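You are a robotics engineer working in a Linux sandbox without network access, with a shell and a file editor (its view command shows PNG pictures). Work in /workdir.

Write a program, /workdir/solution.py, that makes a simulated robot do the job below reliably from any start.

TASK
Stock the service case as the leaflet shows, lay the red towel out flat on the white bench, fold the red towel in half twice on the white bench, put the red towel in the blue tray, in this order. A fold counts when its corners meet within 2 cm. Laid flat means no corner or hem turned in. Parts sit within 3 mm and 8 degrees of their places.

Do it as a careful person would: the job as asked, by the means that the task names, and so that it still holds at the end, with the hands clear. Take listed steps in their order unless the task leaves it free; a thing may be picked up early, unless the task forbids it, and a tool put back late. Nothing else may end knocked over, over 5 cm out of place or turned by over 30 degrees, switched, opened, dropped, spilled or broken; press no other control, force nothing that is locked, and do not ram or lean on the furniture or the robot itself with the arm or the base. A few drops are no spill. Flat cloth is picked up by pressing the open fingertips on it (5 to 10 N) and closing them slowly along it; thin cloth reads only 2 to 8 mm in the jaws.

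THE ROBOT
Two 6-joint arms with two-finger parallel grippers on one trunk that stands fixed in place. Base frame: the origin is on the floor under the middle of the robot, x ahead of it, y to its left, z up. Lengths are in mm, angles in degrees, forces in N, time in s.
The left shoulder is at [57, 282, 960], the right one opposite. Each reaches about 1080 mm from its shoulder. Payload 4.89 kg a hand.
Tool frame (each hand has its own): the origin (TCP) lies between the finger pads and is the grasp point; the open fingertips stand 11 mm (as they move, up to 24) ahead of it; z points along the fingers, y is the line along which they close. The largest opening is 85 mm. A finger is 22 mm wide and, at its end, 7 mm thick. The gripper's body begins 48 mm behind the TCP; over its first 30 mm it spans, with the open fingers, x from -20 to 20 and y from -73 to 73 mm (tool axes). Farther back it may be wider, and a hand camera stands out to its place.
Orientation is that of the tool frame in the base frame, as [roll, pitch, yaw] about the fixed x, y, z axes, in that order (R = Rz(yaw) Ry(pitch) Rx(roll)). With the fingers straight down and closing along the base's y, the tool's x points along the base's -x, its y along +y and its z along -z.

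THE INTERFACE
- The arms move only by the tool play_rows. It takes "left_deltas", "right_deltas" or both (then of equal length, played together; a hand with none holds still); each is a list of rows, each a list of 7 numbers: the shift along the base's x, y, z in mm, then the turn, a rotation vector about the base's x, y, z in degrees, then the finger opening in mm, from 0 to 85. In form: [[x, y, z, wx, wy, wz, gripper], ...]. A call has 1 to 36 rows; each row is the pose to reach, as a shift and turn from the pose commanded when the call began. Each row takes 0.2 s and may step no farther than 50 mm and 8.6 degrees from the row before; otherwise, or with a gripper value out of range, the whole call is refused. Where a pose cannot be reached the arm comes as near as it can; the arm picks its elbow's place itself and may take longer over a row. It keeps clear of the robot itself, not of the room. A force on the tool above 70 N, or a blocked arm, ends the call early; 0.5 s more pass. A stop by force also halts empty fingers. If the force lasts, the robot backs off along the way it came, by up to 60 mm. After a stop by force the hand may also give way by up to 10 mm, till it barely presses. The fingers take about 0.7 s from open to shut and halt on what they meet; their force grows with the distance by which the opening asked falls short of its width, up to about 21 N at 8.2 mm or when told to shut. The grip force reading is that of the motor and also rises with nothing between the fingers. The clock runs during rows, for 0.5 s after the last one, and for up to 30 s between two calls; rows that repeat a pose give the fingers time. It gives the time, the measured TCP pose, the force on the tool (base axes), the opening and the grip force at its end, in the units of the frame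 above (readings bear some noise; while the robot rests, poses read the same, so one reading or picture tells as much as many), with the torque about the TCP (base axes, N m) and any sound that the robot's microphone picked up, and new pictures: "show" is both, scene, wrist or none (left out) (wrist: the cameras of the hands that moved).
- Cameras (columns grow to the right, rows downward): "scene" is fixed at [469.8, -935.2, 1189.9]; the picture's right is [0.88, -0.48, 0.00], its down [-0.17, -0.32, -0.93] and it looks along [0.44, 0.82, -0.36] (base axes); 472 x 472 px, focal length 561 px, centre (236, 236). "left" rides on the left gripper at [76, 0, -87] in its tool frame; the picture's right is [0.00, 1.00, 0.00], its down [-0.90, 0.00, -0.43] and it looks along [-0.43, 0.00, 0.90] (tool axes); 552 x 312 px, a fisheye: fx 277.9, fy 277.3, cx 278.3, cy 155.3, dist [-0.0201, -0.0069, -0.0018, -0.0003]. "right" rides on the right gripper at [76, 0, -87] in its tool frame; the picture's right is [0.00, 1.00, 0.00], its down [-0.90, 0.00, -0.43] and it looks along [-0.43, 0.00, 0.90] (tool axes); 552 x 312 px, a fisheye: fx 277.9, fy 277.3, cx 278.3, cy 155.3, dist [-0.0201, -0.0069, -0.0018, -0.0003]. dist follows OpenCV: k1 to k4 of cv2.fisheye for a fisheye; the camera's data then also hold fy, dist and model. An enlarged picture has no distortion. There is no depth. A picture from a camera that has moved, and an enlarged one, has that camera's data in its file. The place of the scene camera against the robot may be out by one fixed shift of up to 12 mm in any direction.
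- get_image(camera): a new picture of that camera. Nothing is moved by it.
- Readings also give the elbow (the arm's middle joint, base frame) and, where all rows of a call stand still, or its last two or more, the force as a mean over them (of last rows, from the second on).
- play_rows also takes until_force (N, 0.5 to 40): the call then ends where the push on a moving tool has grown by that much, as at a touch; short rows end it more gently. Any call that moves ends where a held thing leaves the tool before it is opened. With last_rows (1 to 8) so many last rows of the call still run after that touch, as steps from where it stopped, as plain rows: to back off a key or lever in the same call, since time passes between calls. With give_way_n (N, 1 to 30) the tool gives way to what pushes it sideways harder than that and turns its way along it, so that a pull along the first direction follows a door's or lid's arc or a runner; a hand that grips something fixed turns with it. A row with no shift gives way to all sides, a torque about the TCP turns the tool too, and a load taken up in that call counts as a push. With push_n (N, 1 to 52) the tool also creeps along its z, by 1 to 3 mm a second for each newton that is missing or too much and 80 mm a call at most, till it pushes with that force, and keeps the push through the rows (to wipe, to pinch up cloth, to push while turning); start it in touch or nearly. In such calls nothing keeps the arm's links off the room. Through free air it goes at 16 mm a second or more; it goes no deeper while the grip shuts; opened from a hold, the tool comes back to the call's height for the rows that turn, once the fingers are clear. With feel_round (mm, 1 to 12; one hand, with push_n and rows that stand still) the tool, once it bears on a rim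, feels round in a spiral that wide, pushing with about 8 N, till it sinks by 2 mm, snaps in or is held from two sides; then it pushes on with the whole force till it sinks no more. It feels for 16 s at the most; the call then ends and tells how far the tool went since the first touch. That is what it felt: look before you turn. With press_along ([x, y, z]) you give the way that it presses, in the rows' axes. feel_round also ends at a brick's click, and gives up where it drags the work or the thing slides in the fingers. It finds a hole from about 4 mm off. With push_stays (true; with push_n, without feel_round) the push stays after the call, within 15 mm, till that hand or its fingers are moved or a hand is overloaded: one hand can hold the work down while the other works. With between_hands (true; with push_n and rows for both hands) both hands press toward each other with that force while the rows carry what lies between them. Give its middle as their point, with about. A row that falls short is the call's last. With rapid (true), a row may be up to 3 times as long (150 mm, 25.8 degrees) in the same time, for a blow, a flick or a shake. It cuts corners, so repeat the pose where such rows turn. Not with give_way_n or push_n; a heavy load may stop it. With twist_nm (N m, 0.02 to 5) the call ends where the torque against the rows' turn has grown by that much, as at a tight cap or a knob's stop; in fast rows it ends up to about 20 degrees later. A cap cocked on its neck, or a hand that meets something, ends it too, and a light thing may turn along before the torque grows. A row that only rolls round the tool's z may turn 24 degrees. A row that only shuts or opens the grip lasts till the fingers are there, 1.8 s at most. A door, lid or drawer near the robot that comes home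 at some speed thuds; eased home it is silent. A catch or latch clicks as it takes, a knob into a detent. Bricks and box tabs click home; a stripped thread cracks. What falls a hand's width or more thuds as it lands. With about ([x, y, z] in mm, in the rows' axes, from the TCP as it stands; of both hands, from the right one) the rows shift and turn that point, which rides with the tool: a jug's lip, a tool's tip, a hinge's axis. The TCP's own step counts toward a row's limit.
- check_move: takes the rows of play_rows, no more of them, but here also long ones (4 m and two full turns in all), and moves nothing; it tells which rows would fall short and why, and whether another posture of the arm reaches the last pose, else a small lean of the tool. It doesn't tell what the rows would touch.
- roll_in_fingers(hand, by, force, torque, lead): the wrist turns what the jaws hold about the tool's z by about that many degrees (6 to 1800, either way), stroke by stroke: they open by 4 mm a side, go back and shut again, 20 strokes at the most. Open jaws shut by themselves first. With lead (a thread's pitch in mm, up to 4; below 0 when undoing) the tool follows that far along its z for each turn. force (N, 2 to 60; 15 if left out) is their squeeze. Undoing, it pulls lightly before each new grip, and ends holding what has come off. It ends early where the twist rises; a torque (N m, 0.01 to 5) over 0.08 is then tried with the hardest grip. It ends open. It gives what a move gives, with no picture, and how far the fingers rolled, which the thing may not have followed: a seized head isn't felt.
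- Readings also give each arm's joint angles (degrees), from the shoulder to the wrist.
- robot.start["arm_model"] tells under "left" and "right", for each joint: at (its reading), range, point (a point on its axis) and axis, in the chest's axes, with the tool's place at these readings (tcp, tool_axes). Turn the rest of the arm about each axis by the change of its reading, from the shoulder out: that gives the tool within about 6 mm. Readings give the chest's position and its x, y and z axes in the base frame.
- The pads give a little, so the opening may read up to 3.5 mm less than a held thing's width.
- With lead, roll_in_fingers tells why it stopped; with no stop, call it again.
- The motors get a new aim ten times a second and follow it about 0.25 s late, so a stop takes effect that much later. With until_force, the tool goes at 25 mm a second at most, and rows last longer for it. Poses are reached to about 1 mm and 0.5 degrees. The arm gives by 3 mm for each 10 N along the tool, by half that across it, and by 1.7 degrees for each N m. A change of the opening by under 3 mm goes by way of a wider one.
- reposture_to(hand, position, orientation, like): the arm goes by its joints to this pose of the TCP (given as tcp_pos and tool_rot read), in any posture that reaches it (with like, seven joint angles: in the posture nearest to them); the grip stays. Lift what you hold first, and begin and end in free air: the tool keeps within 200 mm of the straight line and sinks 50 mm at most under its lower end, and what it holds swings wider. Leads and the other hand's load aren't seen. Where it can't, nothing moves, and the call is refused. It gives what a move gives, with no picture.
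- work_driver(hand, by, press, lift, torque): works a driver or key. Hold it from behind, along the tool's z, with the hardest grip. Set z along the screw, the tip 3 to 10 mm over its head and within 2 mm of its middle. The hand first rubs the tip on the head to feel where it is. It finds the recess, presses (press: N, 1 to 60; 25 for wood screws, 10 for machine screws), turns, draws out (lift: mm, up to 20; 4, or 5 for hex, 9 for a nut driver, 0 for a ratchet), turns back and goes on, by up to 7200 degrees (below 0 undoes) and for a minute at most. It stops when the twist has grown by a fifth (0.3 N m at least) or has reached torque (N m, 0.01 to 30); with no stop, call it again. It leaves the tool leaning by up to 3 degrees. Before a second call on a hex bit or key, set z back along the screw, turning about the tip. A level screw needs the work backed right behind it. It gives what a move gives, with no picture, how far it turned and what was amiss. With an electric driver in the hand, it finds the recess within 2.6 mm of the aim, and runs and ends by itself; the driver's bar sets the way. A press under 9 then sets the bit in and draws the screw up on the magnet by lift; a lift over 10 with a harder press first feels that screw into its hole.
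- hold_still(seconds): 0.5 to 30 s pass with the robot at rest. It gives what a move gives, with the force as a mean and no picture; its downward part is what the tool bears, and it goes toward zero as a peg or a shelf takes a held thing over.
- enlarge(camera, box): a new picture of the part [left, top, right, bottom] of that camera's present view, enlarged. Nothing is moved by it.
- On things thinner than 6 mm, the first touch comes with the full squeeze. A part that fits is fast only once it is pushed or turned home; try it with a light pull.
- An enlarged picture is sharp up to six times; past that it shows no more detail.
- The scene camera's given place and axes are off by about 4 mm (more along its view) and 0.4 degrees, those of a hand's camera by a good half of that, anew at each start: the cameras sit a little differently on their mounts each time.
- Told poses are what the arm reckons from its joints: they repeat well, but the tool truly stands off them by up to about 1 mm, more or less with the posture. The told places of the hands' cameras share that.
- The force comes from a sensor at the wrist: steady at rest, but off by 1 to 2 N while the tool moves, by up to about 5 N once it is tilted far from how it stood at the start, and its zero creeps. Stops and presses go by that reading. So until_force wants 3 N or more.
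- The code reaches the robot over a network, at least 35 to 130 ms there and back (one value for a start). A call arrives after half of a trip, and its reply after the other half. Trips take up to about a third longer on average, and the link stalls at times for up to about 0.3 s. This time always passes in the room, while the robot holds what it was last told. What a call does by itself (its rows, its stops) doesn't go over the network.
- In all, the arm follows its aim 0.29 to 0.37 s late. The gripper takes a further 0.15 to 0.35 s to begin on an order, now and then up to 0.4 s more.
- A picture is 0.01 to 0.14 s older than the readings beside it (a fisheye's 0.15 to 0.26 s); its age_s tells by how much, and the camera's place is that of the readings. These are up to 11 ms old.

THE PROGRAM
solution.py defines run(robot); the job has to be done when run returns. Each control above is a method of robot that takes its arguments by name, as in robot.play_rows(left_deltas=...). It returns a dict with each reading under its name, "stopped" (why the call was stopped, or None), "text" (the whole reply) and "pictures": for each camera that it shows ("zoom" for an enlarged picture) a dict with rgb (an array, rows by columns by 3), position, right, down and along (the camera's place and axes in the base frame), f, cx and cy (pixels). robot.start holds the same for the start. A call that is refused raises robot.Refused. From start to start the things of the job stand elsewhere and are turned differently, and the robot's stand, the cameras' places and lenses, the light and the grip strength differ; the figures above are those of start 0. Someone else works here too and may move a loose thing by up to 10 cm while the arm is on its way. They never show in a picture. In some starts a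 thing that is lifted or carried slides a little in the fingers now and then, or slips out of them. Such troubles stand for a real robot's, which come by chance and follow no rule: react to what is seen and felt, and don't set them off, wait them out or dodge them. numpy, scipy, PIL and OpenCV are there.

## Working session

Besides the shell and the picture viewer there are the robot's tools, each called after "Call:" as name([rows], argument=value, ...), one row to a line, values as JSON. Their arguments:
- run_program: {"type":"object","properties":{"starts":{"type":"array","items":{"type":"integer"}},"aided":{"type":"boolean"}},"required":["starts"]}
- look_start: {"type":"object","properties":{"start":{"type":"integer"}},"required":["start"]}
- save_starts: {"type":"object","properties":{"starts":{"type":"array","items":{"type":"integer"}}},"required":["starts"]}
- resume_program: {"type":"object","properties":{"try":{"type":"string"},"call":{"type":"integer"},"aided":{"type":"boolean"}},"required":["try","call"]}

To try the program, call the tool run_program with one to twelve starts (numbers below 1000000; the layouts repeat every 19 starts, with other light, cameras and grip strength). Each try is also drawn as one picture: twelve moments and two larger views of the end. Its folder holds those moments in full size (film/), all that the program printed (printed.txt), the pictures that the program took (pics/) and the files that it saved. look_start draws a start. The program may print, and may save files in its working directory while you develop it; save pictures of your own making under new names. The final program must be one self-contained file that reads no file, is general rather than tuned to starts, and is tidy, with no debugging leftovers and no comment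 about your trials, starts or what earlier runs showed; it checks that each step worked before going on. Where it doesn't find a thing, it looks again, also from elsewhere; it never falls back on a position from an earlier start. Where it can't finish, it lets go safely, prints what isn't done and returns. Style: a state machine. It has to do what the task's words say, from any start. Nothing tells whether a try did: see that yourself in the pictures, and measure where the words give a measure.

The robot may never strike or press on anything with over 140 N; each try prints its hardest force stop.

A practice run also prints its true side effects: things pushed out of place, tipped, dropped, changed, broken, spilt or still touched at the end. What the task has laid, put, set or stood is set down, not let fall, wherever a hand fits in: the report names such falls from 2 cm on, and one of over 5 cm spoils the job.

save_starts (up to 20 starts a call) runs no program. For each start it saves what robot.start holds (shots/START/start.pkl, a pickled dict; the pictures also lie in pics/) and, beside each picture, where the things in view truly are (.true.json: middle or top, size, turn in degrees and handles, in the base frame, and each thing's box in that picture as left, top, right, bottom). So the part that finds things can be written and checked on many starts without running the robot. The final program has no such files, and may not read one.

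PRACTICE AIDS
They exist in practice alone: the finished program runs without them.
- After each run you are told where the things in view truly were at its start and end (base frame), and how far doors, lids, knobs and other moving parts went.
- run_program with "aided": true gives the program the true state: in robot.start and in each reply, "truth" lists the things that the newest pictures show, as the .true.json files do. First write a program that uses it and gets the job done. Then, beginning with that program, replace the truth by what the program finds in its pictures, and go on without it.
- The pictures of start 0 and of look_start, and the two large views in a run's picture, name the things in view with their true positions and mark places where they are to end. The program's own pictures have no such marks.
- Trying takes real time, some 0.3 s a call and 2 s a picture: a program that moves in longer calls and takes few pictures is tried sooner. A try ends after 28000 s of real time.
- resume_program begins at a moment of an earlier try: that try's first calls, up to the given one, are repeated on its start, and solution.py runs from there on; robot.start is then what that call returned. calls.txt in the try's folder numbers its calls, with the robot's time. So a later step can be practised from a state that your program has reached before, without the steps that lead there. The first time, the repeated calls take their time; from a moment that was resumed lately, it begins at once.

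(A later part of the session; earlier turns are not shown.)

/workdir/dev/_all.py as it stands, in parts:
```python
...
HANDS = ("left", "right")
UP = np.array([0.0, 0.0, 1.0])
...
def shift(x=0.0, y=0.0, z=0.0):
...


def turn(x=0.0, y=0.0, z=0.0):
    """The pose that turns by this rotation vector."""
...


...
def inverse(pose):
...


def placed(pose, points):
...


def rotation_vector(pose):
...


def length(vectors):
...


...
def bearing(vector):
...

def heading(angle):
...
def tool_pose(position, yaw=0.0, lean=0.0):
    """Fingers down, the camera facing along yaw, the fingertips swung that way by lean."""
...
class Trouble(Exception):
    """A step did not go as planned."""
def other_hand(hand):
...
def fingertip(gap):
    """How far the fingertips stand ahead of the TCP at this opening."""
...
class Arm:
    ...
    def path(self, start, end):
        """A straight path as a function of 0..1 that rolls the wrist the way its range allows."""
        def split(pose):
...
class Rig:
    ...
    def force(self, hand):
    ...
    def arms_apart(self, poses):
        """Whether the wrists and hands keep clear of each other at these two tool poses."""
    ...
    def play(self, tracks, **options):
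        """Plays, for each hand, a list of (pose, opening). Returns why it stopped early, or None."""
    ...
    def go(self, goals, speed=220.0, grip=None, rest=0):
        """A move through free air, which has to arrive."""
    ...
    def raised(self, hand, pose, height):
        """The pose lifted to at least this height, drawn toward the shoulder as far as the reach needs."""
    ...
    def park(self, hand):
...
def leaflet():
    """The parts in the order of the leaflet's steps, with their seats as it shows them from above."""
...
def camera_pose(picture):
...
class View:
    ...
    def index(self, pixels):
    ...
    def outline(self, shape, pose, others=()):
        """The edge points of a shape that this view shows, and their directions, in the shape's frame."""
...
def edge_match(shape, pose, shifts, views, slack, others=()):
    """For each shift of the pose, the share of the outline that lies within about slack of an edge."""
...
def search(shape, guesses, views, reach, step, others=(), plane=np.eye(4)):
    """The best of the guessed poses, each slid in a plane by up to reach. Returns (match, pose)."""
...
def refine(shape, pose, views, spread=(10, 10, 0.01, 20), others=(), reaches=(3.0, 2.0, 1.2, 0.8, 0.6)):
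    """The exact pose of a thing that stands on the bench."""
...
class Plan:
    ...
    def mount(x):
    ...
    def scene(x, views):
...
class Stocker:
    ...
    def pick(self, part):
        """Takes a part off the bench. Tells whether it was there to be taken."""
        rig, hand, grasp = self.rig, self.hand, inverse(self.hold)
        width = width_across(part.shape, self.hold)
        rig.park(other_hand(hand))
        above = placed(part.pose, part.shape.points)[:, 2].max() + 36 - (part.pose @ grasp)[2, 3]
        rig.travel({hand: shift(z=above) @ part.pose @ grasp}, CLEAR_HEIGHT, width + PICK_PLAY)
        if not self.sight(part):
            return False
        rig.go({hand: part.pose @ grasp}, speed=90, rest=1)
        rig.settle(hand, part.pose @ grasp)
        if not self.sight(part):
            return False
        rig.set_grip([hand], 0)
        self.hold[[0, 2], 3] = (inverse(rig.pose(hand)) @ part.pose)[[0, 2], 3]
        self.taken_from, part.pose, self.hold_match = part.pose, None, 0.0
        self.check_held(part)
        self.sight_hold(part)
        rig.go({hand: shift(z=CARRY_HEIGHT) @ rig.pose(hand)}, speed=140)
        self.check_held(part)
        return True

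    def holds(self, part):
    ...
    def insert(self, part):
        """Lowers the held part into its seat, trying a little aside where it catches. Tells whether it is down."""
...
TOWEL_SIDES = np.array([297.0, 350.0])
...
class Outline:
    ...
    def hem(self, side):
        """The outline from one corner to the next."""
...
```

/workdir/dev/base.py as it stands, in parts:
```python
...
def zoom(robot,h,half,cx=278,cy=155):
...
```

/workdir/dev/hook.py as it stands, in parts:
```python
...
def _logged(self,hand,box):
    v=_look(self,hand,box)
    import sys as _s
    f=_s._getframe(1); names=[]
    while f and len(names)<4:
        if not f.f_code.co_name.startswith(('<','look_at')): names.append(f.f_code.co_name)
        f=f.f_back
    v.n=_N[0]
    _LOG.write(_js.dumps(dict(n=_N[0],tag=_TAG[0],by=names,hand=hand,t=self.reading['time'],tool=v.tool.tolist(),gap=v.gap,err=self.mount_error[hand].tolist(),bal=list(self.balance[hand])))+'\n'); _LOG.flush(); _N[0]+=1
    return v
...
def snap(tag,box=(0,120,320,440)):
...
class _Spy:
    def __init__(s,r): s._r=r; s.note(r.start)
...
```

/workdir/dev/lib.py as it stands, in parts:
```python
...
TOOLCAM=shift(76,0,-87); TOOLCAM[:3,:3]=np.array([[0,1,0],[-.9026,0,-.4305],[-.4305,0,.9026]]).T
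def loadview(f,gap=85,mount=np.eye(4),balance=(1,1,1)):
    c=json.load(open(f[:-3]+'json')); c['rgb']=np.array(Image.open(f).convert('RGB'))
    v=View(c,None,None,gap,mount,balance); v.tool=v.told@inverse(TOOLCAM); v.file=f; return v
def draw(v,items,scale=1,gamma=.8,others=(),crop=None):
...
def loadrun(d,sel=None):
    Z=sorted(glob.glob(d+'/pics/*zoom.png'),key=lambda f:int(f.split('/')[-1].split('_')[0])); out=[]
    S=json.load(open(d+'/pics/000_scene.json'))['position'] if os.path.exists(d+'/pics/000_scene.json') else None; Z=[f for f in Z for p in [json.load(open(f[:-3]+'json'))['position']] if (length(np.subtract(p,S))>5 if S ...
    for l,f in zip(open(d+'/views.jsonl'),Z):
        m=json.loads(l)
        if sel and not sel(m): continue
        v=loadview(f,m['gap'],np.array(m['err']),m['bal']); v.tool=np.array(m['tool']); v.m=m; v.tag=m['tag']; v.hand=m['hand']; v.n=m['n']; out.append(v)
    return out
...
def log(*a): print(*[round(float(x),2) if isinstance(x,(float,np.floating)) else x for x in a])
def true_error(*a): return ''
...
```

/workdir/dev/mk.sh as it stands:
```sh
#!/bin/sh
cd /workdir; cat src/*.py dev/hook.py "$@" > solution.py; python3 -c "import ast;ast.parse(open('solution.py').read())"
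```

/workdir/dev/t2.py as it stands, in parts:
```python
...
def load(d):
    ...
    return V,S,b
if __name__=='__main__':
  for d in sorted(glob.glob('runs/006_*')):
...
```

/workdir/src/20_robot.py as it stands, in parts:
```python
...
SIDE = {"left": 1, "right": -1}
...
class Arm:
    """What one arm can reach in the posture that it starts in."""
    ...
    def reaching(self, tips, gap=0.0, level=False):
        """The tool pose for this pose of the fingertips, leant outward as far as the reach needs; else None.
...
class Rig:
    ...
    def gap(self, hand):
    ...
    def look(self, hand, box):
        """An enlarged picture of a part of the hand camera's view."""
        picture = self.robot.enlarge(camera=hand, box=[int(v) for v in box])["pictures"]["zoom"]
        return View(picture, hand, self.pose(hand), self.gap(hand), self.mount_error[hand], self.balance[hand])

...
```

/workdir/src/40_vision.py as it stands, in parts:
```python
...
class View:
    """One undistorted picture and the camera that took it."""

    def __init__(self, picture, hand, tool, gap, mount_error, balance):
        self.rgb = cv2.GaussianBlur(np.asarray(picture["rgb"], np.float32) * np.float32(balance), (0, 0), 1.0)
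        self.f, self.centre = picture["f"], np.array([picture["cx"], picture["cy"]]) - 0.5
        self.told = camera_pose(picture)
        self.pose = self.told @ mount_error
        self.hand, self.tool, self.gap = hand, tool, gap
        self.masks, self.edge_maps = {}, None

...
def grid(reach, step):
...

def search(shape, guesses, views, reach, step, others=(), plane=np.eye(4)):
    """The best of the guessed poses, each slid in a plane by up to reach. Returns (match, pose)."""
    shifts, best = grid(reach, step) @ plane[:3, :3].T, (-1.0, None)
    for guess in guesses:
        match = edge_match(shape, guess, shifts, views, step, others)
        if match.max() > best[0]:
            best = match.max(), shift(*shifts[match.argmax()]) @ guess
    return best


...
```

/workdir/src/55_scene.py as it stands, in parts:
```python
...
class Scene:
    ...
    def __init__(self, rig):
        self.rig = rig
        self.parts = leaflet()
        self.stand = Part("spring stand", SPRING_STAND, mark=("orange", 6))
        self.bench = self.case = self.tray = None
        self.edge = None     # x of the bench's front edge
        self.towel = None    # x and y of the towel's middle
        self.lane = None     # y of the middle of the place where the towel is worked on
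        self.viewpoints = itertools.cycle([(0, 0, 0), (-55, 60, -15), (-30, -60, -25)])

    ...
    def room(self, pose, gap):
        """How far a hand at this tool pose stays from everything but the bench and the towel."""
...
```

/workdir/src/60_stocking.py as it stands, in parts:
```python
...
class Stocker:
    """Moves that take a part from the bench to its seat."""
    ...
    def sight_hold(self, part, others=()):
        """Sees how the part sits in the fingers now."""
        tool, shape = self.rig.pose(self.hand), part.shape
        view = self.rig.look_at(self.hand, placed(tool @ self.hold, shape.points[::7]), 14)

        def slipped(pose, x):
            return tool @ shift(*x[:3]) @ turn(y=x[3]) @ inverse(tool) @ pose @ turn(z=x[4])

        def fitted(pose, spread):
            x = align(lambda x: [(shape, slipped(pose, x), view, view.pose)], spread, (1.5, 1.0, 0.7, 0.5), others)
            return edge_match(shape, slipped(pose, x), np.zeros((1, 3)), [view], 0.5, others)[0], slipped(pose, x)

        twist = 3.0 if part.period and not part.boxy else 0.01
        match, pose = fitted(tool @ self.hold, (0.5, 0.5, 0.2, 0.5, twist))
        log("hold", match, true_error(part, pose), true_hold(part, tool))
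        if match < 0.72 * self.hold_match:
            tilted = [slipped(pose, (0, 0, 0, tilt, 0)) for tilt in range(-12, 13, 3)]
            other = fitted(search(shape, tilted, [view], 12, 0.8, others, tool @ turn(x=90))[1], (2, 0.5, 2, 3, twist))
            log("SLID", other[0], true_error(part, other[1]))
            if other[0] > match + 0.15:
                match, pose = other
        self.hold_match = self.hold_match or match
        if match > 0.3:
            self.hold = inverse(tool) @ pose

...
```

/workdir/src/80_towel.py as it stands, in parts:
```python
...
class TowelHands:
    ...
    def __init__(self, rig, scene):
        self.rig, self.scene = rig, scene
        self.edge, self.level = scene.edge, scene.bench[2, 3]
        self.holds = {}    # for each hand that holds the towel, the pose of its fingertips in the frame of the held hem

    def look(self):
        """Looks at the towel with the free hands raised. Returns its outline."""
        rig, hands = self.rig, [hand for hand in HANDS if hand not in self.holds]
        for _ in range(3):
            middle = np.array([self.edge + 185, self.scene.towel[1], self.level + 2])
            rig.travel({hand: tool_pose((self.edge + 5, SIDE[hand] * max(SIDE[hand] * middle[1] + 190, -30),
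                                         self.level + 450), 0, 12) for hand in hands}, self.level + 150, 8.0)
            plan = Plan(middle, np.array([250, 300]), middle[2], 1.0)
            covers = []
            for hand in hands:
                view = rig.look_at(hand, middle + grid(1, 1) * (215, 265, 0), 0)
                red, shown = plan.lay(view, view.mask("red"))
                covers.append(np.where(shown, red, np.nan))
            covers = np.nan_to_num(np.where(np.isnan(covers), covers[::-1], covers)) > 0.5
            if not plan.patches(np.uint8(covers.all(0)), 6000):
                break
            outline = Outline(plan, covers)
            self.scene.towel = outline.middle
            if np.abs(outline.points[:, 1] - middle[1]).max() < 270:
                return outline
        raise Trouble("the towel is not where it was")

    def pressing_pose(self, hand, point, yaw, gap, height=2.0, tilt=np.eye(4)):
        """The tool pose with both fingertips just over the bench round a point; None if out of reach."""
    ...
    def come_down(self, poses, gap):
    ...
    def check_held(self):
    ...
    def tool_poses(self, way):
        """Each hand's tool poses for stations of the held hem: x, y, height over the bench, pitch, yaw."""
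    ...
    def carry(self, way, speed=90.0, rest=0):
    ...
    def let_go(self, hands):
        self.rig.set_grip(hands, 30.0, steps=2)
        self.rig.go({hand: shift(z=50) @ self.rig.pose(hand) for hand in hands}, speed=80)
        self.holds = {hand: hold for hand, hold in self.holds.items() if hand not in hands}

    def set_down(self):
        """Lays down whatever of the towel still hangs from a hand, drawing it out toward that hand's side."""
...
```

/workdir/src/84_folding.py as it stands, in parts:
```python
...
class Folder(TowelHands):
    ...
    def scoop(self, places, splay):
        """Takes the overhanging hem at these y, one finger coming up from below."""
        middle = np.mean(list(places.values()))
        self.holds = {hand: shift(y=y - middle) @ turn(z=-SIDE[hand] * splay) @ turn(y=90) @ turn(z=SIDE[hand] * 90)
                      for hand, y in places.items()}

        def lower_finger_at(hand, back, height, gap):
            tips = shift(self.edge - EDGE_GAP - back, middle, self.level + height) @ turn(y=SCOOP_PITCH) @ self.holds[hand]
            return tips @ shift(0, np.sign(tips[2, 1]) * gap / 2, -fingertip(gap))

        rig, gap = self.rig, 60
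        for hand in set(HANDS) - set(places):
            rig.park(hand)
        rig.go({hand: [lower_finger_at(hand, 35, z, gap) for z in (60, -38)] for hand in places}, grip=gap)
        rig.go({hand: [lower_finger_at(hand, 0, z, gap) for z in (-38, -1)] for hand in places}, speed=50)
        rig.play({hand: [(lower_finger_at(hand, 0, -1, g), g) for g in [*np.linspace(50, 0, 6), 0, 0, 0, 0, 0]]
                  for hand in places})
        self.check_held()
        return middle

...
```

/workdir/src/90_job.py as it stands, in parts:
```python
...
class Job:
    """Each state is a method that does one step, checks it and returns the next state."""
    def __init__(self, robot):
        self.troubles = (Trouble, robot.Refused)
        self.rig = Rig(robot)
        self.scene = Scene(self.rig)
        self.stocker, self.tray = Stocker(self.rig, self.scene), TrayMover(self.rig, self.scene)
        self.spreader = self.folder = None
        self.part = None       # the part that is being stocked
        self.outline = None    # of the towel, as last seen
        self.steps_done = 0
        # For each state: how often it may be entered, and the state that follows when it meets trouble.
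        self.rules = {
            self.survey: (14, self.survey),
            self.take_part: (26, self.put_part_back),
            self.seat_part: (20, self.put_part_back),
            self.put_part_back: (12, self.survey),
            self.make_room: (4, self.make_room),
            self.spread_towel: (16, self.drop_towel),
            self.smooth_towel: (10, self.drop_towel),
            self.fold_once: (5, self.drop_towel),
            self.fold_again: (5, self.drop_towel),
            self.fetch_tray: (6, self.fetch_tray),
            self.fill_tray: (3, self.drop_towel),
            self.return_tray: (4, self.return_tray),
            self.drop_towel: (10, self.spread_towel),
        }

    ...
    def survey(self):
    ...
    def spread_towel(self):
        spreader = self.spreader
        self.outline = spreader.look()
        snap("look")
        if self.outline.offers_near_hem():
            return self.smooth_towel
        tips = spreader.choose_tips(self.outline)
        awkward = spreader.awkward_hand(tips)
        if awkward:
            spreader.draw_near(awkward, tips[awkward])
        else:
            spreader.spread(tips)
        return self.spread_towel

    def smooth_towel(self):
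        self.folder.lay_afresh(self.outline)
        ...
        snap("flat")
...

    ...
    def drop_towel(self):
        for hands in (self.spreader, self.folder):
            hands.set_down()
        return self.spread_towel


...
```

```bash
cd /workdir && grep -E " hold | SLID|grasp |TROUBLE|seated" runs/034_start56/log.txt | sed 's/E\[.*yaw/ /' | awk '{$1="";print}' | cut -c1-70 | paste - - - | cut -c1-200; cat dev/slides.py
```

```text
 v37 grasp swab tube right 0 28 9.19 9.48	 v40 hold 0.66 -0 H[ 0.5 -1.1 12.2]	 v41 hold 0.74 -0 H[ 0.4 -1.1 12.3]
 v43 hold 0.78 -0 H[ 0.6 -1.3 11.6]	 v46 seated swab tube 0.69 [ 0.1 -0.5] 5.98 -0	 v46 grasp rod oil bottle right 8 31 9.48 9.35
 v49 hold 0.73 -0 H[ 0.1 -0.7 20.2]	 v50 hold 0.71 -0 H[ 0.4 -0.8 19.8]	 v52 hold 0.68 -0 H[ 0.7 -0.8 19.7]
 v55 seated rod oil bottle 0.7 [0.4 0.2] -3.01 -0	 v55 grasp belt carton right 0 32 9.35 8.82	 v58 hold 0.85 0 H[-2.4 -0.9 22.5]
 v59 hold 0.18 0 H[-1.3 -0.7 22.6]	 v59 SLID 0.54 0	 v61 hold 0.6 0 H[-1.6 0.2 22.8]
 v61 SLID 0.61 0	 v63 hold 0.39 0 H[-1.1 -0.6 22.3]	 v63 SLID 0.6 0
 v65 hold 0.44 0 H[-1.2 -0.1 21.2]	 v65 SLID 0.59 0	 v66 TROUBLE the belt carton does not go into its seat
 v91 grasp belt carton right 0 32 9.38 8.83	 v94 hold 0.85 0 H[ 0.2 -0.5 21.3]	 v95 hold 0.05 1 H[ 1.2 -0.9 27.5]
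 v95 SLID 0.5 1	 v97 hold 0.51 -0 H[ 1. 0.1 26.9]	 v97 SLID 0.46 -0
 v98 TROUBLE the right hand did not get where it was sent	 v123 grasp belt carton right 0 32 9.35 8.83	 v126 hold 0.86 0 H[-0.3 -1.3 21.4]
 v127 hold 0.29 0 H[ 1.4 -0.3 21.2]	 v127 SLID 0.56 0	 v129 hold 0.59 0 H[ 0.5 -0.5 21.4]
 v129 SLID 0.6 0	 v131 hold 0.37 -0 H[ 1.4 -0.3 20.3]	 v131 SLID 0.6 -0
 v133 hold 0.35 0 H[ 1.5 0.2 19.6]	 v133 SLID 0.62 0	 v134 TROUBLE the belt carton does not go into its seat
 v159 grasp belt carton right 0 32 9.36 8.84	 v162 hold 0.84 -0 H[-0.8 -1. 22.6]	 v163 hold 0.32 0 H[ 0.4 -0.9 22.8]
 v163 SLID 0.43 0	 v165 hold 0.34 0 H[ 0.2 -0.9 23. ]	 v165 SLID 0.48 0
 v168 seated belt carton 0.83 [ 0.2 -0.8] -0.1 0	 v168 grasp fuse carton right 16 25 9.27 9.34	 v171 hold 0.62 0 H[ 4.6 -1.2 32.3]
 v172 hold 0.58 0 H[ 3.3 -1.2 32.1]	 v174 hold 0.58 0 H[ 4.3 -1.4 33. ]	 v177 seated fuse carton 0.75 [-0.2 0.5] 0.2 0
 v177 grasp grease pot right 8 19 9.27 6.49	 v180 hold 0.66 0 H[ 0.5 -0.9 26.7]	 v181 hold 0.7 1 H[ 1.5 -0.7 26.5]
 v183 hold 0.65 1 H[ 1.5 -0.9 25.9]	 v186 seated grease pot 0.45 [0.1 0.6] -0.5 0	 v186 grasp spare feed motor right 0 32 9.47 8.95
 v189 hold 0.71 -0 H[-1.1 -0.3 27.9]	 v190 hold 0.71 -0 H[-1.5 -1.2 27.9]	 v192 hold 0.66 -0 H[-0.7 -1.1 28.4]
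 v195 seated spare feed motor 0.57 [0. 0.5] 0.03 -0	 v195 grasp small tape roll right 24 7 9.47 9.48	 v198 hold 0.9 0 H[ 3.1 -0.5 24.5]
 v199 hold 0.89 0 H[ 3. -0.7 25.4]	 v201 hold 0.84 0 H[ 2.8 -1.5 25.6]	 v204 seated small tape roll 0.68 [ 1.2 -0.2] -0.26 0
 v204 grasp idler spring right 16 24 9.44 7.62	 v207 hold 0.82 0 H[ 4.7 -0.5 29.8]	 v208 hold 0.86 0 H[ 3.9 -1. 30.6]
 v210 hold 0.82 0 H[ 4.7 -1.2 30.2]	 v213 seated idler spring 0.39 [-0.4 0.3] 0.01 0	 v213 grasp flanged idler right 8 1.5 9.49 8.47
 v216 hold 0.89 -0 H[ 0.8 -0.8 18.6]	 v217 hold 0.88 -0 H[ 0.8 -0.7 19.1]	 v219 hold 0.87 -0 H[ 0.6 -0.6 18.8]
 v222 seated flanged idler 0.91 [0.5 0.3] 5.91 -0	 v223 tray grasp 20 50 left 1 -1	 v230 TROUBLE the towel is not in the fingers
 v257 TROUBLE stopped in row 3 (left hand): the held thing left the to		
import sys,re,glob,numpy as np
for f in sorted(glob.glob('runs/'+sys.argv[1]+'*/log.txt')):
    out=[];H=[];M=[];T=[]
    for l in open(f):
        w=l.split()
        if len(w)<3: continue
        if w[2]=='grasp': H=[];M=[];T=[]
        if w[2]=='hold' and 'H[' in l: H.append(np.array(l.split('H[')[1].strip(']\n').split(),float)); M.append(float(w[3])); T.append(float(l.split('/')[1].split()[0]))
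        if w[2]=='seated' and H: out.append('%.1f/%.2f/%d'%(np.linalg.norm(np.array(H)-H[0],axis=1).max(),min(M)/M[0],max(T)))
    print(f[5:-8],*out)
```

```bash
cd /workdir && cat > dev/t12.py <<'E'
"""offline test of hold sighting: run"""
from lib import *
import copy,re
def groups(d):
    G=[]
    for l in open(d+'/log.txt'):
        w=l.split()
        if len(w)>2 and w[2]=='grasp': G.append([l.split('grasp ')[1].rsplit(' ',5)[0],float(w[-4]),float(w[-3]),[]])
        if len(w)>2 and w[2]=='hold': G[-1][3].append((int(w[1][1:])-1,np.array(l.split('H[')[1].strip(']\n').split(),float),float(w[3])))
    return G
def lifted(v,g):
    v=copy.copy(v); v.edge_maps=None
    if g!=1: v.rgb=np.float32(255*(np.maximum(v.rgb,0)/255)**g)
    return v
if __name__=='__main__':
  P={p.name:p for p in leaflet()}
  for r in sys.argv[1:]:
    for d in sorted(glob.glob('runs/'+r+'*')):
        if not os.path.exists(d+'/log.txt'): continue
        V={v.n:v for v in loadrun(d,lambda m:m['by'][0]=='sight_hold')}; out=[]
        for name,lean,height,hs in groups(d):
            if len(hs)<2 or hs[1][0] not in V: continue
            part=P[name]; sh=part.shape; v=V[hs[0][0]]; res=[]
            for g in (1,.5):
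                vv=lifted(v,g); c=placed(v.tool,hs[0][1])-(0,0,sh.height/2); yaw=bearing(-v.tool[:3,0])
                gs=[shift(*c)@shift(z=dz)@turn(z=yaw+a) for dz in (0,1,2) for a in (range(0,180,8) if part.period and not part.boxy else [0])]
                p=search(sh,gs,[vv],3,.6)[1]; p=refine(sh,p,[vv],(1,1,1,3),reaches=(1.5,1,.7,.5)); hold=inverse(v.tool)@p
                m=[edge_match(sh,V[n].tool@hold,np.zeros((1,3)),[lifted(V[n],g)],.5)[0] for n,_,_ in hs[:3] if n in V]; res.append('%.2f>%.2f'%(m[0],min(m[1:])))
            out.append(name.split()[0][:4]+' '+'|'.join(res).replace('0.','.'))
        print(d[5:],*out)
E
python3 dev/t12.py 034 031
```

```text
034_start39 swab .81>.60|.81>.59 rod .72>.39|.76>.41 belt .84>.59|.87>.65 fuse .13>.04|.30>.09 grea .69>.58|.77>.61 spar .70>.64|.89>.76 smal .94>.52|.95>.57 idle .79>.74|.78>.74 flan .90>.86|.90>.85
034_start46 swab .75>.57|.74>.68 rod .69>.50|.73>.51 belt .78>.67|.80>.67 fuse .88>.27|.81>.22 grea .70>.53|.76>.47 spar .60>.47|.78>.61 smal .92>.79|.94>.85 idle .61>.47|.70>.62 flan .88>.71|.87>.63
034_start49 swab .83>.62|.82>.62 rod .74>.58|.74>.56 belt .84>.39|.86>.41 fuse .14>.09|.26>.13 grea .72>.25|.78>.27 spar .71>.59|.86>.71 smal .94>.77|.95>.82 idle .80>.76|.77>.78 flan .87>.82|.85>.79
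034_start56 swab .72>.63|.80>.59 rod .73>.44|.77>.49 belt .87>.25|.90>.29 belt .87>.04|.91>.06 belt .85>.13|.92>.11 belt .90>.24|.94>.23 fuse .18>.08|.26>.21 grea .72>.47|.71>.43 spar .71>.50|.86>.67 smal .94>.60|.95>.66 idle .86>.70|.85>.72 flan .91>.83|.89>.81
031_start38 swab .58>.56|.61>.58 rod .64>.47|.70>.46 belt .16>.14|.25>.19 fuse .13>.10|.28>.14 grea .45>.40|.53>.38 spar .69>.62|.79>.75 smal .91>.82|.94>.87 idle .71>.65|.74>.70 flan .88>.73|.85>.71
031_start39
031_start41 swab .73>.50|.77>.62 rod .68>.46|.73>.48 belt .13>.08|.26>.10 fuse .17>.22|.37>.26 grea .68>.27|.78>.22 spar .65>.52|.78>.55 smal .91>.60|.95>.67 idle .67>.57|.79>.68 flan .84>.81|.80>.75
031_start42 swab .61>.52|.76>.54 rod .67>.58|.71>.58 belt .24>.19|.30>.17 fuse .14>.13|.43>.13 grea .69>.43|.82>.41 spar .64>.41|.81>.49 smal .91>.48|.96>.57 idle .73>.63|.81>.69 flan .86>.67|.85>.58
031_start44 swab .75>.63|.76>.61 rod .71>.36|.78>.35 belt .82>.66|.88>.73 fuse .13>.14|.40>.14 grea .70>.43|.78>.37 spar .66>.56|.86>.71 smal .92>.76|.95>.79 idle .73>.59|.70>.64 flan .88>.55|.89>.44
031_start45 swab .85>.67|.79>.69 rod .72>.58|.78>.60 belt .16>.19|.30>.18 fuse .14>.12|.31>.21 grea .70>.50|.81>.47 spar .62>.53|.78>.59 smal .91>.80|.95>.79 idle .79>.71|.91>.83 flan .85>.69|.82>.67
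031_start46
031_start47 swab .71>.59|.68>.57 rod .72>.61|.74>.69 belt .75>.29|.79>.33 fuse .15>.12|.31>.21 grea .45>.27|.67>.32 spar .71>.41|.85>.53 smal .92>.19|.94>.30 idle .66>.55|.71>.61 flan .89>.76|.88>.75
```

```bash
cd /workdir && cat > /tmp/a.py <<'E'
import sys; sys.path.insert(0,'/workdir/dev')
from lib import *
V=loadrun('runs/034_start56',lambda m:36<m['n']<70)
for v in V:
    if v.hand=='right': M=inverse(v.tool)@v.told; print(v.n,v.m['by'][:3],M[:3,3],rotation_vector(inverse(TOOLCAM)@M))
E
python3 /tmp/a.py | cut -c1-140 | head -28; cat runs/034_start56/pics/*zoom.json | tail -1 | cut -c1-600; grep -n "enlarge" dev/*.py | head -5
```

```text
37 ['sight', 'pick', 'take_part'] [ 74.67  -0.41 -87.7 ] [ 0.02 -0.02  0.02]
38 ['sight', 'pick', 'take_part'] [ 74.46  -0.78 -87.9 ] [0.04 0.05 0.06]
39 ['sight_hold', 'pick', 'take_part'] [ 74.39  -0.71 -87.9 ] [0.04 0.05 0.06]
40 ['sight_hold', 'sight_all', 'carry'] [ 74.31   0.1  -87.87] [-0.01 -0.01  0.09]
41 ['sight_case', 'sight_all', 'carry'] [ 74.34   0.   -87.97] [-0.01 -0.01  0.08]
42 ['sight_hold', 'sight_all', 'insert'] [ 74.49  -0.04 -87.86] [0.01 0.03 0.09]
43 ['sight_case', 'sight_all', 'insert'] [ 74.49  -0.04 -87.86] [0.01 0.03 0.09]
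44 ['sight_case', 'is_seated', 'seat_part'] [ 74.4    0.33 -87.96] [0.   0.01 0.07]
45 ['is_seated', 'seat_part', 'run'] [ 74.4    0.33 -87.96] [0.   0.01 0.07]
46 ['sight', 'pick', 'take_part'] [ 74.39   0.51 -87.76] [ 0.08 -0.03  0.09]
47 ['sight', 'pick', 'take_part'] [ 74.48   0.38 -87.67] [0.   0.05 0.09]
48 ['sight_hold', 'pick', 'take_part'] [ 74.33   0.38 -87.8 ] [0.1  0.06 0.09]
49 ['sight_hold', 'sight_all', 'carry'] [ 74.15  -0.13 -87.67] [ 0.05 -0.02  0.08]
50 ['sight_case', 'sight_all', 'carry'] [ 74.2   -0.21 -87.68] [ 0.04 -0.02  0.08]
51 ['sight_hold', 'sight_all', 'insert'] [ 74.21  -0.08 -87.88] [ 0.03 -0.05  0.08]
52 ['sight_case', 'sight_all', 'insert'] [ 74.21  -0.08 -87.88] [ 0.04 -0.05  0.08]
53 ['sight_case', 'is_seated', 'seat_part'] [ 74.9   -0.29 -87.63] [-0.02  0.02  0.05]
54 ['is_seated', 'seat_part', 'run'] [ 74.9   -0.29 -87.63] [-0.02  0.02  0.05]
55 ['sight', 'pick', 'take_part'] [ 74.76   0.85 -87.8 ] [0.05 0.   0.04]
56 ['sight', 'pick', 'take_part'] [ 74.95   0.77 -88.07] [ 0.02 -0.04  0.09]
57 ['sight_hold', 'pick', 'take_part'] [ 74.95   0.77 -88.07] [ 0.02 -0.03  0.1 ]
58 ['sight_hold', 'sight_all', 'carry'] [ 75.44  -1.07 -88.2 ] [-0.   -0.05  0.05]
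59 ['sight_case', 'sight_all', 'carry'] [ 75.44  -1.07 -88.3 ] [-0.   -0.06  0.06]
60 ['sight_hold', 'sight_all', 'insert'] [ 75.34  -0.92 -87.98] [-0.05  0.03  0.13]
61 ['sight_case', 'sight_all', 'insert'] [ 75.44  -1.02 -87.97] [-0.06  0.02  0.13]
62 ['sight_hold', 'sight_all', 'insert'] [ 75.14  -0.97 -87.89] [-0.01 -0.05  0.07]
63 ['sight_case', 'sight_all', 'insert'] [ 75.04  -0.97 -87.89] [ 0.02 -0.05  0.07]
64 ['sight_hold', 'sight_all', 'insert'] [ 75.13  -1.18 -87.94] [-0.03  0.03  0.03]
{"position": [603.3, 130.4, 1117.3], "right": [0.001, 1.0, 0.0001], "down": [0.9032, -0.0009, 0.4293], "along": [0.4293, -0.0004, -0.9032], "f": 443.2, "cx": 516.3, "cy": 404.5, "age_s": 0.204}{"position": [603.3, 130.5, 1117.3], "right": [0.001, 1.0, -0.0], "down": [0.9031, -0.0008, 0.4294], "along": [0.4294, -0.0004, -0.9031], "f": 444.3, "cx": 36.5, "cy": 404.6, "age_s": 0.197}{"position": [605.2, -449.8, 1117.9], "right": [-0.0009, 1.0, 0.0003], "down": [0.9029, 0.0007, 0.4299], "along": [0.4299, 0.0006, -0.9029], "f": 443.2, "cx": 516.3, "cy": 404.5, "age_s": 0.233}{"position": [605.2, -4
dev/_all.py:296:        """An enlarged picture of a part of the hand camera's view."""
dev/_all.py:297:        picture = self.robot.enlarge(camera=hand, box=[int(v) for v in box])["pictures"]["zoom"]
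dev/_all.py:301:        """An enlarged picture that holds these points with a margin round them."""
dev/aided1.py:53:        robot.enlarge(camera=H,box=[178,112,378,312])
dev/aided1.py:58:        robot.enlarge(camera=H,box=[178,112,378,312])
```

```bash
cd /workdir && cat > /tmp/a.py <<'E'
import sys; sys.path.insert(0,'/workdir/dev')
from lib import *
for r in ('034_start56','034_start39','034_start46','034_start49'):
  d='runs/'+r
  Z=sorted(glob.glob(d+'/pics/*zoom.json'),key=lambda f:int(f.split('/')[-1].split('_')[0])); S=json.load(open(d+'/pics/000_scene.json'))['position']
  Z=[c for f in Z for c in [json.load(open(f))] if length(np.subtract(c['position'],S))>5]
  M=[json.loads(l) for l in open(d+'/views.jsonl')]
  for h in HANDS:
    T=np.array([m['tool'] for m in M if m['hand']==h]); C=np.array([camera_pose(c) for m,c in zip(M,Z) if m['hand']==h])
    A=np.concatenate([T[:,:3,:3],np.tile(np.eye(3),(len(T),1,1))],2).reshape(-1,6); b=(C[:,:3,3]-T[:,:3,3]).ravel()
    x0=np.linalg.lstsq(A[:,:3],b,rcond=None)[0]; x=np.linalg.lstsq(A,b,rcond=None)[0]
    print(r,h,len(T),'rigid',x0,(A[:,:3]@x0-b).reshape(-1,3).std(0),'+base',x,(A@x-b).reshape(-1,3).std(0))
E
python3 /tmp/a.py
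```

```text
034_start56 left 73 rigid [ 76.07   0.24 -87.56] [0.25 0.22 0.16] +base [ 75.57   0.04 -87.12  -0.6    0.21   0.35] [0.19 0.2  0.14]
034_start56 right 184 rigid [ 74.55   0.06 -87.77] [0.41 0.47 0.24] +base [ 75.64   0.   -87.1    1.14   0.38   0.84] [0.15 0.18 0.18]
034_start39 left 37 rigid [ 75.96  -0.21 -87.48] [0.19 0.23 0.21] +base [ 75.76  -0.14 -86.92  -0.34  -0.08   0.52] [0.16 0.21 0.19]
034_start39 right 112 rigid [ 75.49   0.88 -87.71] [0.45 0.38 0.17] +base [ 75.7   -0.01 -87.01   0.29   1.06   0.74] [0.16 0.15 0.16]
034_start46 left 37 rigid [ 75.4   -0.11 -87.41] [0.27 0.23 0.19] +base [ 75.86   0.19 -86.94   0.44  -0.33   0.55] [0.18 0.15 0.18]
034_start46 right 116 rigid [ 77.2   -0.14 -87.57] [0.37 0.4  0.26] +base [ 76.49  -0.02 -86.67  -1.    -0.35   0.76] [0.2  0.19 0.18]
034_start49 left 49 rigid [ 75.99  -0.39 -87.5 ] [0.18 0.24 0.13] +base [ 75.76   0.12 -87.28  -0.29  -0.55   0.18] [0.12 0.16 0.12]
034_start49 right 130 rigid [ 75.88   1.13 -87.85] [0.45 0.34 0.18] +base [ 75.81  -0.03 -86.68  -0.18   1.27   1.16] [0.19 0.17 0.17]
```

```bash
cd /workdir && python3 - <<'E'
s=open('dev/t12.py').read()
s=s.replace("out=[]\n        for name","out=[]\n        for v in V.values(): v.pose=v.tool@TOOLCAM@np.array(v.m['err'])\n        for name").replace("else [0])]","else [0,90])]").replace("gs=[shift(*c)","yaw=bearing(v.tool[:3,1])-90; gs=[shift(*c)")
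open('dev/t12.py','w').write(s)
E
python3 dev/t12.py 034 031
```

```text
034_start39 swab .74>.73|.75>.74 rod .73>.75|.76>.73 belt .71>.68|.77>.73 fuse .80>.61|.76>.62 grea .67>.66|.69>.63 spar .75>.71|.87>.84 smal .95>.94|.95>.93 idle .69>.67|.67>.66 flan .87>.86|.88>.84
034_start46 swab .67>.55|.66>.67 rod .71>.67|.74>.66 belt .76>.76|.77>.70 fuse .74>.63|.71>.53 grea .70>.64|.75>.49 spar .57>.58|.79>.67 smal .94>.88|.94>.92 idle .57>.60|.67>.62 flan .88>.79|.87>.71
034_start49 swab .76>.73|.76>.70 rod .75>.76|.74>.70 belt .85>.79|.86>.82 fuse .84>.85|.87>.89 grea .73>.72|.79>.69 spar .74>.73|.87>.79 smal .94>.92|.94>.92 idle .73>.68|.77>.78 flan .88>.89|.85>.86
034_start56 swab .78>.78|.78>.73 rod .72>.70|.75>.72 belt .88>.82|.90>.83 belt .88>.38|.92>.43 belt .89>.81|.93>.82 belt .90>.79|.94>.82 fuse .84>.66|.89>.68 grea .74>.68|.75>.68 spar .70>.64|.87>.84 smal .93>.88|.95>.94 idle .86>.84|.79>.75 flan .91>.87|.89>.85
031_start38 swab .58>.60|.59>.59 rod .66>.70|.69>.65 belt .49>.54|.54>.36 fuse .58>.54|.62>.55 grea .47>.40|.55>.46 spar .64>.55|.76>.72 smal .91>.87|.93>.87 idle .73>.70|.77>.72 flan .88>.87|.83>.81
031_start39
031_start41 swab .74>.59|.76>.62 rod .68>.55|.75>.61 belt .77>.75|.92>.76 fuse .67>.59|.66>.50 grea .65>.65|.71>.47 spar .64>.59|.76>.66 smal .91>.84|.95>.90 idle .62>.57|.78>.76 flan .84>.84|.80>.79
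031_start42 swab .61>.56|.59>.43 rod .66>.66|.70>.67 belt .84>.81|.71>.70 fuse .54>.49|.66>.65 grea .68>.61|.77>.58 spar .57>.53|.78>.68 smal .92>.86|.96>.89 idle .73>.68|.79>.68 flan .83>.83|.83>.71
031_start44 swab .74>.72|.75>.72 rod .71>.67|.78>.67 belt .71>.65|.75>.65 fuse .70>.56|.70>.44 grea .66>.66|.75>.52 spar .64>.51|.82>.71 smal .90>.86|.94>.87 idle .68>.55|.64>.62 flan .87>.80|.88>.71
031_start45 swab .76>.59|.75>.69 rod .71>.70|.77>.66 belt .74>.79|.88>.80 fuse .75>.82|.83>.88 grea .69>.64|.81>.64 spar .62>.61|.76>.73 smal .92>.87|.95>.90 idle .78>.76|.86>.87 flan .86>.86|.83>.81
031_start46
031_start47 swab .57>.59|.66>.61 rod .71>.74|.73>.78 belt .75>.74|.78>.81 fuse .62>.61|.66>.38 grea .47>.43|.57>.44 spar .64>.56|.78>.73 smal .92>.83|.94>.92 idle .67>.64|.70>.69 flan .87>.87|.87>.86
```

```bash
cd /workdir && python3 - <<'E'
def sub(f,a,b,n=1):
    s=open(f).read(); assert s.count(a)>=1,(f,a); open(f,'w').write(s.replace(a,b))
sub('src/20_robot.py','''        return View(picture, hand, self.pose(hand), self.gap(hand), self.mount_error[hand], self.balance[hand])''',
'''        return View(picture, hand, self.pose(hand), self.gap(hand), self.mount[hand], self.mount_error[hand], self.balance[hand])''')
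sub('src/40_vision.py','def __init__(self, picture, hand, tool, gap, mount_error, balance):','def __init__(self, picture, hand, tool, gap, mount, mount_error, balance):')
sub('src/40_vision.py','self.told = camera_pose(picture)','self.told = tool @ mount')
sub('dev/lib.py',"v=View(c,None,None,gap,mount,balance); v.tool=v.told@inverse(TOOLCAM); v.file=f","v=View(c,None,camera_pose(c)@inverse(TOOLCAM),gap,TOOLCAM,mount,balance); v.file=f")
sub('dev/lib.py',"v.tool=np.array(m['tool']); v.m=m;","v.tool=np.array(m['tool']); v.told=v.tool@np.array(m.get('mount',TOOLCAM)); v.pose=v.told@np.array(m['err']); v.m=m;")
sub('dev/hook.py',"gap=v.gap,err=","gap=v.gap,mount=self.mount[hand].tolist(),err=")
sub('src/60_stocking.py','''        if match < 0.72 * self.hold_match:
            tilted = [slipped(pose, (0, 0, 0, tilt, 0)) for tilt in range(-12, 13, 3)]
            other = fitted(search(shape, tilted, [view], 12, 0.8, others, tool @ turn(x=90))[1], (2, 0.5, 2, 3, twist))
            log("SLID", other[0], true_error(part, other[1]))
            if other[0] > match + 0.15:
                match, pose = other''','''        if match < 0.8 * self.hold_match:
            guesses = [shift(z=-drop) @ slipped(tool @ self.hold, (0, 0, 0, tilt, 0))
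                       for drop in range(-4, 25) for tilt in (-8, -4, 0, 4, 8)]
            other = fitted(search(shape, guesses, [view], 2.1, 0.7, others)[1], (1, 0.5, 1, 2, twist))
            log("SLID", other[0], true_error(part, other[1]))
            if other[0] > max(match + 0.1, 0.7 * self.hold_match):
                match, pose = other''')
sub('src/40_vision.py','''def search(shape, guesses, views, reach, step, others=(), plane=np.eye(4)):
    """The best of the guessed poses, each slid in a plane by up to reach. Returns (match, pose)."""
    shifts, best = grid(reach, step) @ plane[:3, :3].T, (-1.0, None)''','''def search(shape, guesses, views, reach, step, others=()):
    """The best of the guessed poses, each slid sideways by up to reach. Returns (match, pose)."""
    shifts, best = grid(reach, step), (-1.0, None)''')
E
cat > /tmp/a.py <<'E'
import sys,time; sys.path.insert(0,'/workdir/dev')
from lib import *
from t12 import groups
d='runs/034_start56'; V={v.n:v for v in loadrun(d,lambda m:m['n'] in(93,94,96))}
part=leaflet()[2]; sh=part.shape; v=V[93]; c=placed(v.tool,[0.2,-.5,21.3])-(0,0,35); yaw=bearing(v.tool[:3,1])-90
p=search(sh,[shift(*c)@shift(z=dz)@turn(z=yaw) for dz in(0,1,2)],[v],3,.6)[1]; p=refine(sh,p,[v],(1,1,1,3))
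class R:
    def pose(s,h): return s.v.tool
    def look_at(s,*a): return s.v
r=R(); st=Stocker(r,None); st.hold=inverse(v.tool)@p
for n in V:
    r.v=V[n]; t=time.time(); st.sight_hold(part); print(st.hold[:3,3],time.time()-t)
S=pickle.load(open('shots/0/start.pkl','rb'))
A={h:Arm(S['arm_model'][h],np.array(S['chest position'])) for h in HANDS}
for h in HANDS:
    print(h,[(y,max(x for x in range(600,1000,5) if x==600 or A[h].reaching(tool_pose((x,y,742),-90*SIDE[h]),44,True) is not None)) for y in range(-50,301,50)])
E
python3 /tmp/a.py
```

```text
hold 0.89  
[ 1.71  0.36 56.08] 0.013263702392578125
hold 0.42  
SLID 0.86 
[ 1.39  0.27 62.07] 0.3106210231781006
hold 0.78  
[ 1.24  0.27 62.02] 0.0773475170135498
left [(-50, 915), (0, 935), (50, 945), (100, 960), (150, 965), (200, 970), (250, 975), (300, 965)]
right [(-50, 945), (0, 935), (50, 915), (100, 895), (150, 870), (200, 840), (250, 810), (300, 770)]
```

```bash
cd /workdir && cat > src/82_spreading.py <<'E'
# ---------------------------------------------------------------- spreading the towel

PINCH_GAP, PINCH_INSET = 44.0, 35.0    # the opening for a pinch, and how far in from the corner its middle is
PINCH_FROM_HEM = 36.0                  # by how much each pinch shortens the span of a held hem
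STRETCH_HEIGHT = 340.0


class Spreader(TowelHands):
    """Moves that lay the towel out flat. They take it by pinching up its corners, one hand after the other."""

    def __init__(self, rig, scene):
        super().__init__(rig, scene)
        self.span = None    # between the fingertips when the towel is just taut
        self.attempts = 0

    def pinch_pose(self, hand, tip, sense=1):
        """The tool pose for pinching a tip, the outer finger a little lower; None if there is none."""
        pose = self.pressing_pose(hand, tip.point + PINCH_INSET * heading(tip.inward), tip.inward + 90 * sense * SIDE[hand],
                                  PINCH_GAP, tilt=turn(*(-1.5 * heading(tip.inward + 90))))
        if pose is None or self.scene.room(pose, PINCH_GAP) < 3:
            return None
        return pose if all(self.rig.arms_apart({hand: pose, other: self.rig.pose(other)}) for other in self.holds) else None

    def pinch(self, hand, tip, pose):
        """Presses on a tip and closes the outer finger toward the inner one."""
        rig = self.rig
        self.come_down({hand: pose}, PINCH_GAP)
        gaps = [PINCH_GAP] * 3 + [*np.linspace(PINCH_GAP, 0, 12), 0, 0]
        self.holds[hand] = tool_pose((0, 0, 0))
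        rig.play({hand: [(shift(*(heading(tip.inward) * (PINCH_GAP - gap) / 2)) @ rig.pose(hand), gap) for gap in gaps]}, push_n=6)
        rig.go({hand: shift(z=8) @ rig.pose(hand)}, speed=40)
        snap("pinched")
        self.check_held()

    def take_any_tip(self, outline):
        """Pinches a tip of the lying towel, at each attempt another one."""
        choices = []
        for tip in sorted(outline.tips(), key=lambda tip: -tip.quality):
            ways = itertools.product(HANDS[::1 if tip.point[1] > -100 else -1], (1, -1))
            poses = ((hand, tip, self.pinch_pose(hand, tip, sense)) for hand, sense in ways)
            choices += itertools.islice((choice for choice in poses if choice[2] is not None), 1)
        if not choices:
            raise Trouble("the towel shows no tip to take")
        log("tips", [(h[0], np.int_(t.point), int(t.inward), round(float(t.quality), 2)) for h, t, _ in choices[:4]])
        self.attempts += 1
        self.pinch(*choices[(self.attempts - 1) % min(len(choices), 3)])

    def take_corner(self, direction):
        """Pinches, with the free hand, the corner that lies farthest out in this direction."""
        hand = other_hand(*self.holds)
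        held = self.rig.pose(other_hand(hand))[:2, 3]
        tips = [tip for tip in self.look().tips() if length(tip.point - held) > 130]
        tips.sort(key=lambda tip: -tip.point @ heading(direction) - 40 * tip.quality)
        log("free", [(np.int_(t.point), int(t.inward), round(float(t.quality), 2)) for t in tips[:3]])
        for tip in tips[:3]:
            pose = self.pinch_pose(hand, tip)
            if pose is not None:
                return self.pinch(hand, tip, pose)
        raise Trouble("the towel shows no free corner")

    def let_older_go(self):
        self.let_go(list(self.holds)[:1])

    def draw_out(self):
        """Lets the towel hang from one hand and trails its lowest corner over the bench. Returns where that points."""
        (hand,) = self.holds
        rig, side, x = self.rig, SIDE[hand], self.edge + 105
        y = min(self.scene.lane + 40 - side * 200, 290)
        self.holds[hand] = tool_pose((0, 0, 0))
        rig.park(other_hand(hand))
        rig.go({hand: rig.raised(hand, rig.pose(hand), self.level + 300)}, speed=150)
        self.carry([(x, y, 440, 0, 0)], speed=130, rest=4)
        snap("hang")
        self.carry([(x, y + side * 310, 130, 0, 0), (x, y + side * 420, 110, 0, 0)], speed=110)
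        self.scene.towel = np.array([x, y + side * 230])
        return -90 * side

    def hold_apart(self, span, splay):
        """Sets how far apart the hands hold the towel and how far they are turned toward its trailing part."""
        self.holds.update({hand: tool_pose((0, side * span / 2, 0), -side * splay) for hand, side in SIDE.items()})

    def stretch(self):
        """Lifts the towel and moves the hands apart until it begins to pull."""
        def pull_at(span):
            self.hold_apart(span, 30)
            self.carry([(self.edge + 110, self.scene.lane, STRETCH_HEIGHT, 0, 0)], speed=120, rest=2)
            return (rig.force("right") - rig.force("left"))[1] / 2

        rig = self.rig
        left, right = (placed(rig.pose(hand), fingertip(0) * UP) for hand in HANDS)
        span = max(length(left - right) - 40, 165)
        rig.go({hand: rig.raised(hand, rig.pose(hand), self.level + 170) for hand in HANDS}, speed=120)
        slack_pull = pull_at(span)
        while span < length(TOWEL_SIDES) - 100:
            span += 10
            pull = pull_at(span) - slack_pull
            log("pull", span, pull)
            if pull > 1.0:
                break
        snap("stretched")
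        self.span = span - 5

    def holds_diagonal(self):
        return self.span > TOWEL_SIDES.max() - 40

    def holds_hem(self):
        return np.abs(TOWEL_SIDES - 2 * PINCH_FROM_HEM - self.span).min() < 27

    def lay_doubled(self):
        """Lays the towel down as it hangs from its diagonal, its free corners pointing away."""
        self.hold_apart(self.span, 0)
        self.carry([(self.edge + 260, self.scene.lane, 230, 0, 0)], speed=100, rest=2)
        self.carry([(self.edge + x, self.scene.lane, z, 0, 0) for x, z in ((60, 15), (50, 4))], speed=80)
        self.scene.towel = np.array([self.edge + 170, self.scene.lane])

    def lay_open(self):
        """Draws the hanging towel up over the bench's edge, which smooths it, and lays the held hem down."""
        depth = TOWEL_SIDES[int(self.span + 2 * PINCH_FROM_HEM < TOWEL_SIDES.mean())]
        end, lane = self.edge + 15 + depth - PINCH_FROM_HEM, self.scene.lane
        for splay in (45, 30, 15):
            self.hold_apart(self.span, splay)
            if all(self.scene.room(poses[0], PINCH_GAP) > 12 for poses in self.tool_poses([(end, lane, 0, 0, 0)]).values()):
                break
        self.carry([(self.edge - 40, lane, STRETCH_HEIGHT, 0, 0)], speed=100, rest=2)
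        self.carry([(self.edge - 30, lane, depth - 130, 0, 0)], speed=100, rest=2)
        self.carry([(self.edge + 150, lane, 0.34 * depth, 0, 0), (end - 20, lane, 22, 0, 0), (end, lane, 12, 0, 0)], speed=80)
        self.let_go(HANDS)


E
python3 - <<'E'
def sub(f,a,b,n=1):
    s=open(f).read(); assert s.count(a)>=1,(f,a); open(f,'w').write(s.replace(a,b))
f='src/80_towel.py'
sub(f,'''        self.edge, self.level = scene.edge, scene.bench[2, 3]
        self.holds = {}    # for each hand that holds the towel, the pose of its fingertips in the frame of the held hem
''','''        self.edge, self.level, self.holds = scene.edge, scene.bench[2, 3], scene.towel_holds
''')
sub(f,"if np.abs(outline.points[:, 1] - middle[1]).max() < 270:","if self.holds or np.abs(outline.points[:, 1] - middle[1]).max() < 270:")
s=open(f).read(); i=s.index("        self.holds = {hand: hold for hand, hold in self.holds.items() if hand not in hands}")
open(f,'w').write(s[:i]+'''        for hand in hands:
            del self.holds[hand]


''')
sub('src/55_scene.py','''        self.lane = None ''','''        # For each hand that holds the towel, the older hold first: its fingertips' pose in the frame of the held hem.
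        self.towel_holds = {}
        self.lane = None ''')
f='src/84_folding.py'
sub(f,'''        self.holds = {hand: shift(y=y - middle) @ turn(z=-SIDE[hand] * splay) @ turn(y=90) @ turn(z=SIDE[hand] * 90)
                      for hand, y in places.items()}
''','''        for hand, y in places.items():
            self.holds[hand] = shift(y=y - middle) @ turn(z=-SIDE[hand] * splay) @ turn(y=90) @ turn(z=SIDE[hand] * 90)
''')
sub(f,"        self.holds = {}\n","        self.holds.clear()\n")
f='src/90_job.py'
s=open(f).read(); i=s.index("        tips = spreader.choose_tips"); j=s.index("    def smooth_towel")
s=s[:i]+'''        spreader.take_any_tip(self.outline)
        return self.take_far_corner

    def take_far_corner(self):
        spreader = self.spreader
        if len(spreader.holds) == 2:
            spreader.let_older_go()
        spreader.take_corner(spreader.draw_out())
        spreader.stretch()
        return self.take_next_corner if spreader.holds_diagonal() else self.take_far_corner

    def take_next_corner(self):
        spreader = self.spreader
        spreader.lay_doubled()
        spreader.let_older_go()
        spreader.take_corner(0)
        spreader.stretch()
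        return self.open_towel if spreader.holds_hem() else self.take_far_corner

    def open_towel(self):
        self.spreader.lay_open()
        return self.spread_towel

'''+s[j:]
s=s.replace('''        for hands in (self.spreader, self.folder):
            hands.set_down()
        return self.spread_towel
''','''        holds = self.scene.towel_holds
        empty = [hand for hand in holds if self.rig.grip[hand] > 0 or self.rig.gap(hand) < 0.5]
        if empty:
            self.spreader.let_go(empty)
        return self.take_far_corner if holds else self.spread_towel
''').replace('''            self.spread_towel: (16, self.drop_towel),
''','''            self.spread_towel: (16, self.drop_towel),
            self.take_far_corner: (24, self.drop_towel),
            self.take_next_corner: (12, self.drop_towel),
            self.open_towel: (12, self.drop_towel),
''').replace("        self.steps_done = 0\n","")
open(f,'w').write(s)
E
cat > dev/towel_only.py <<'E'
def _make(job):
    sc=job.scene; ymax=max(p.pose[1,3] for p in sc.parts if p.pose is not None); _mr=Job.make_room
    class L(Scene):
        lane=property(lambda s:s.__dict__['lane'],lambda s,v:s.__dict__.__setitem__('lane',max(v,ymax+235)))
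    sc.__class__=L
    return job.make_room
def run(robot):
    job=Job(robot); job.survey(); state=_make(job)
    for n,v in LIMITS.items(): job.rules[getattr(job,n)]=(v,job.rules[getattr(job,n)][1])
    job.run(state)
E
echo "LIMITS=dict(fold_once=0,take_far_corner=4,spread_towel=3)" > /tmp/lim.py; dev/mk.sh dev/towel_only.py /tmp/lim.py
```

```text
(no output)
```

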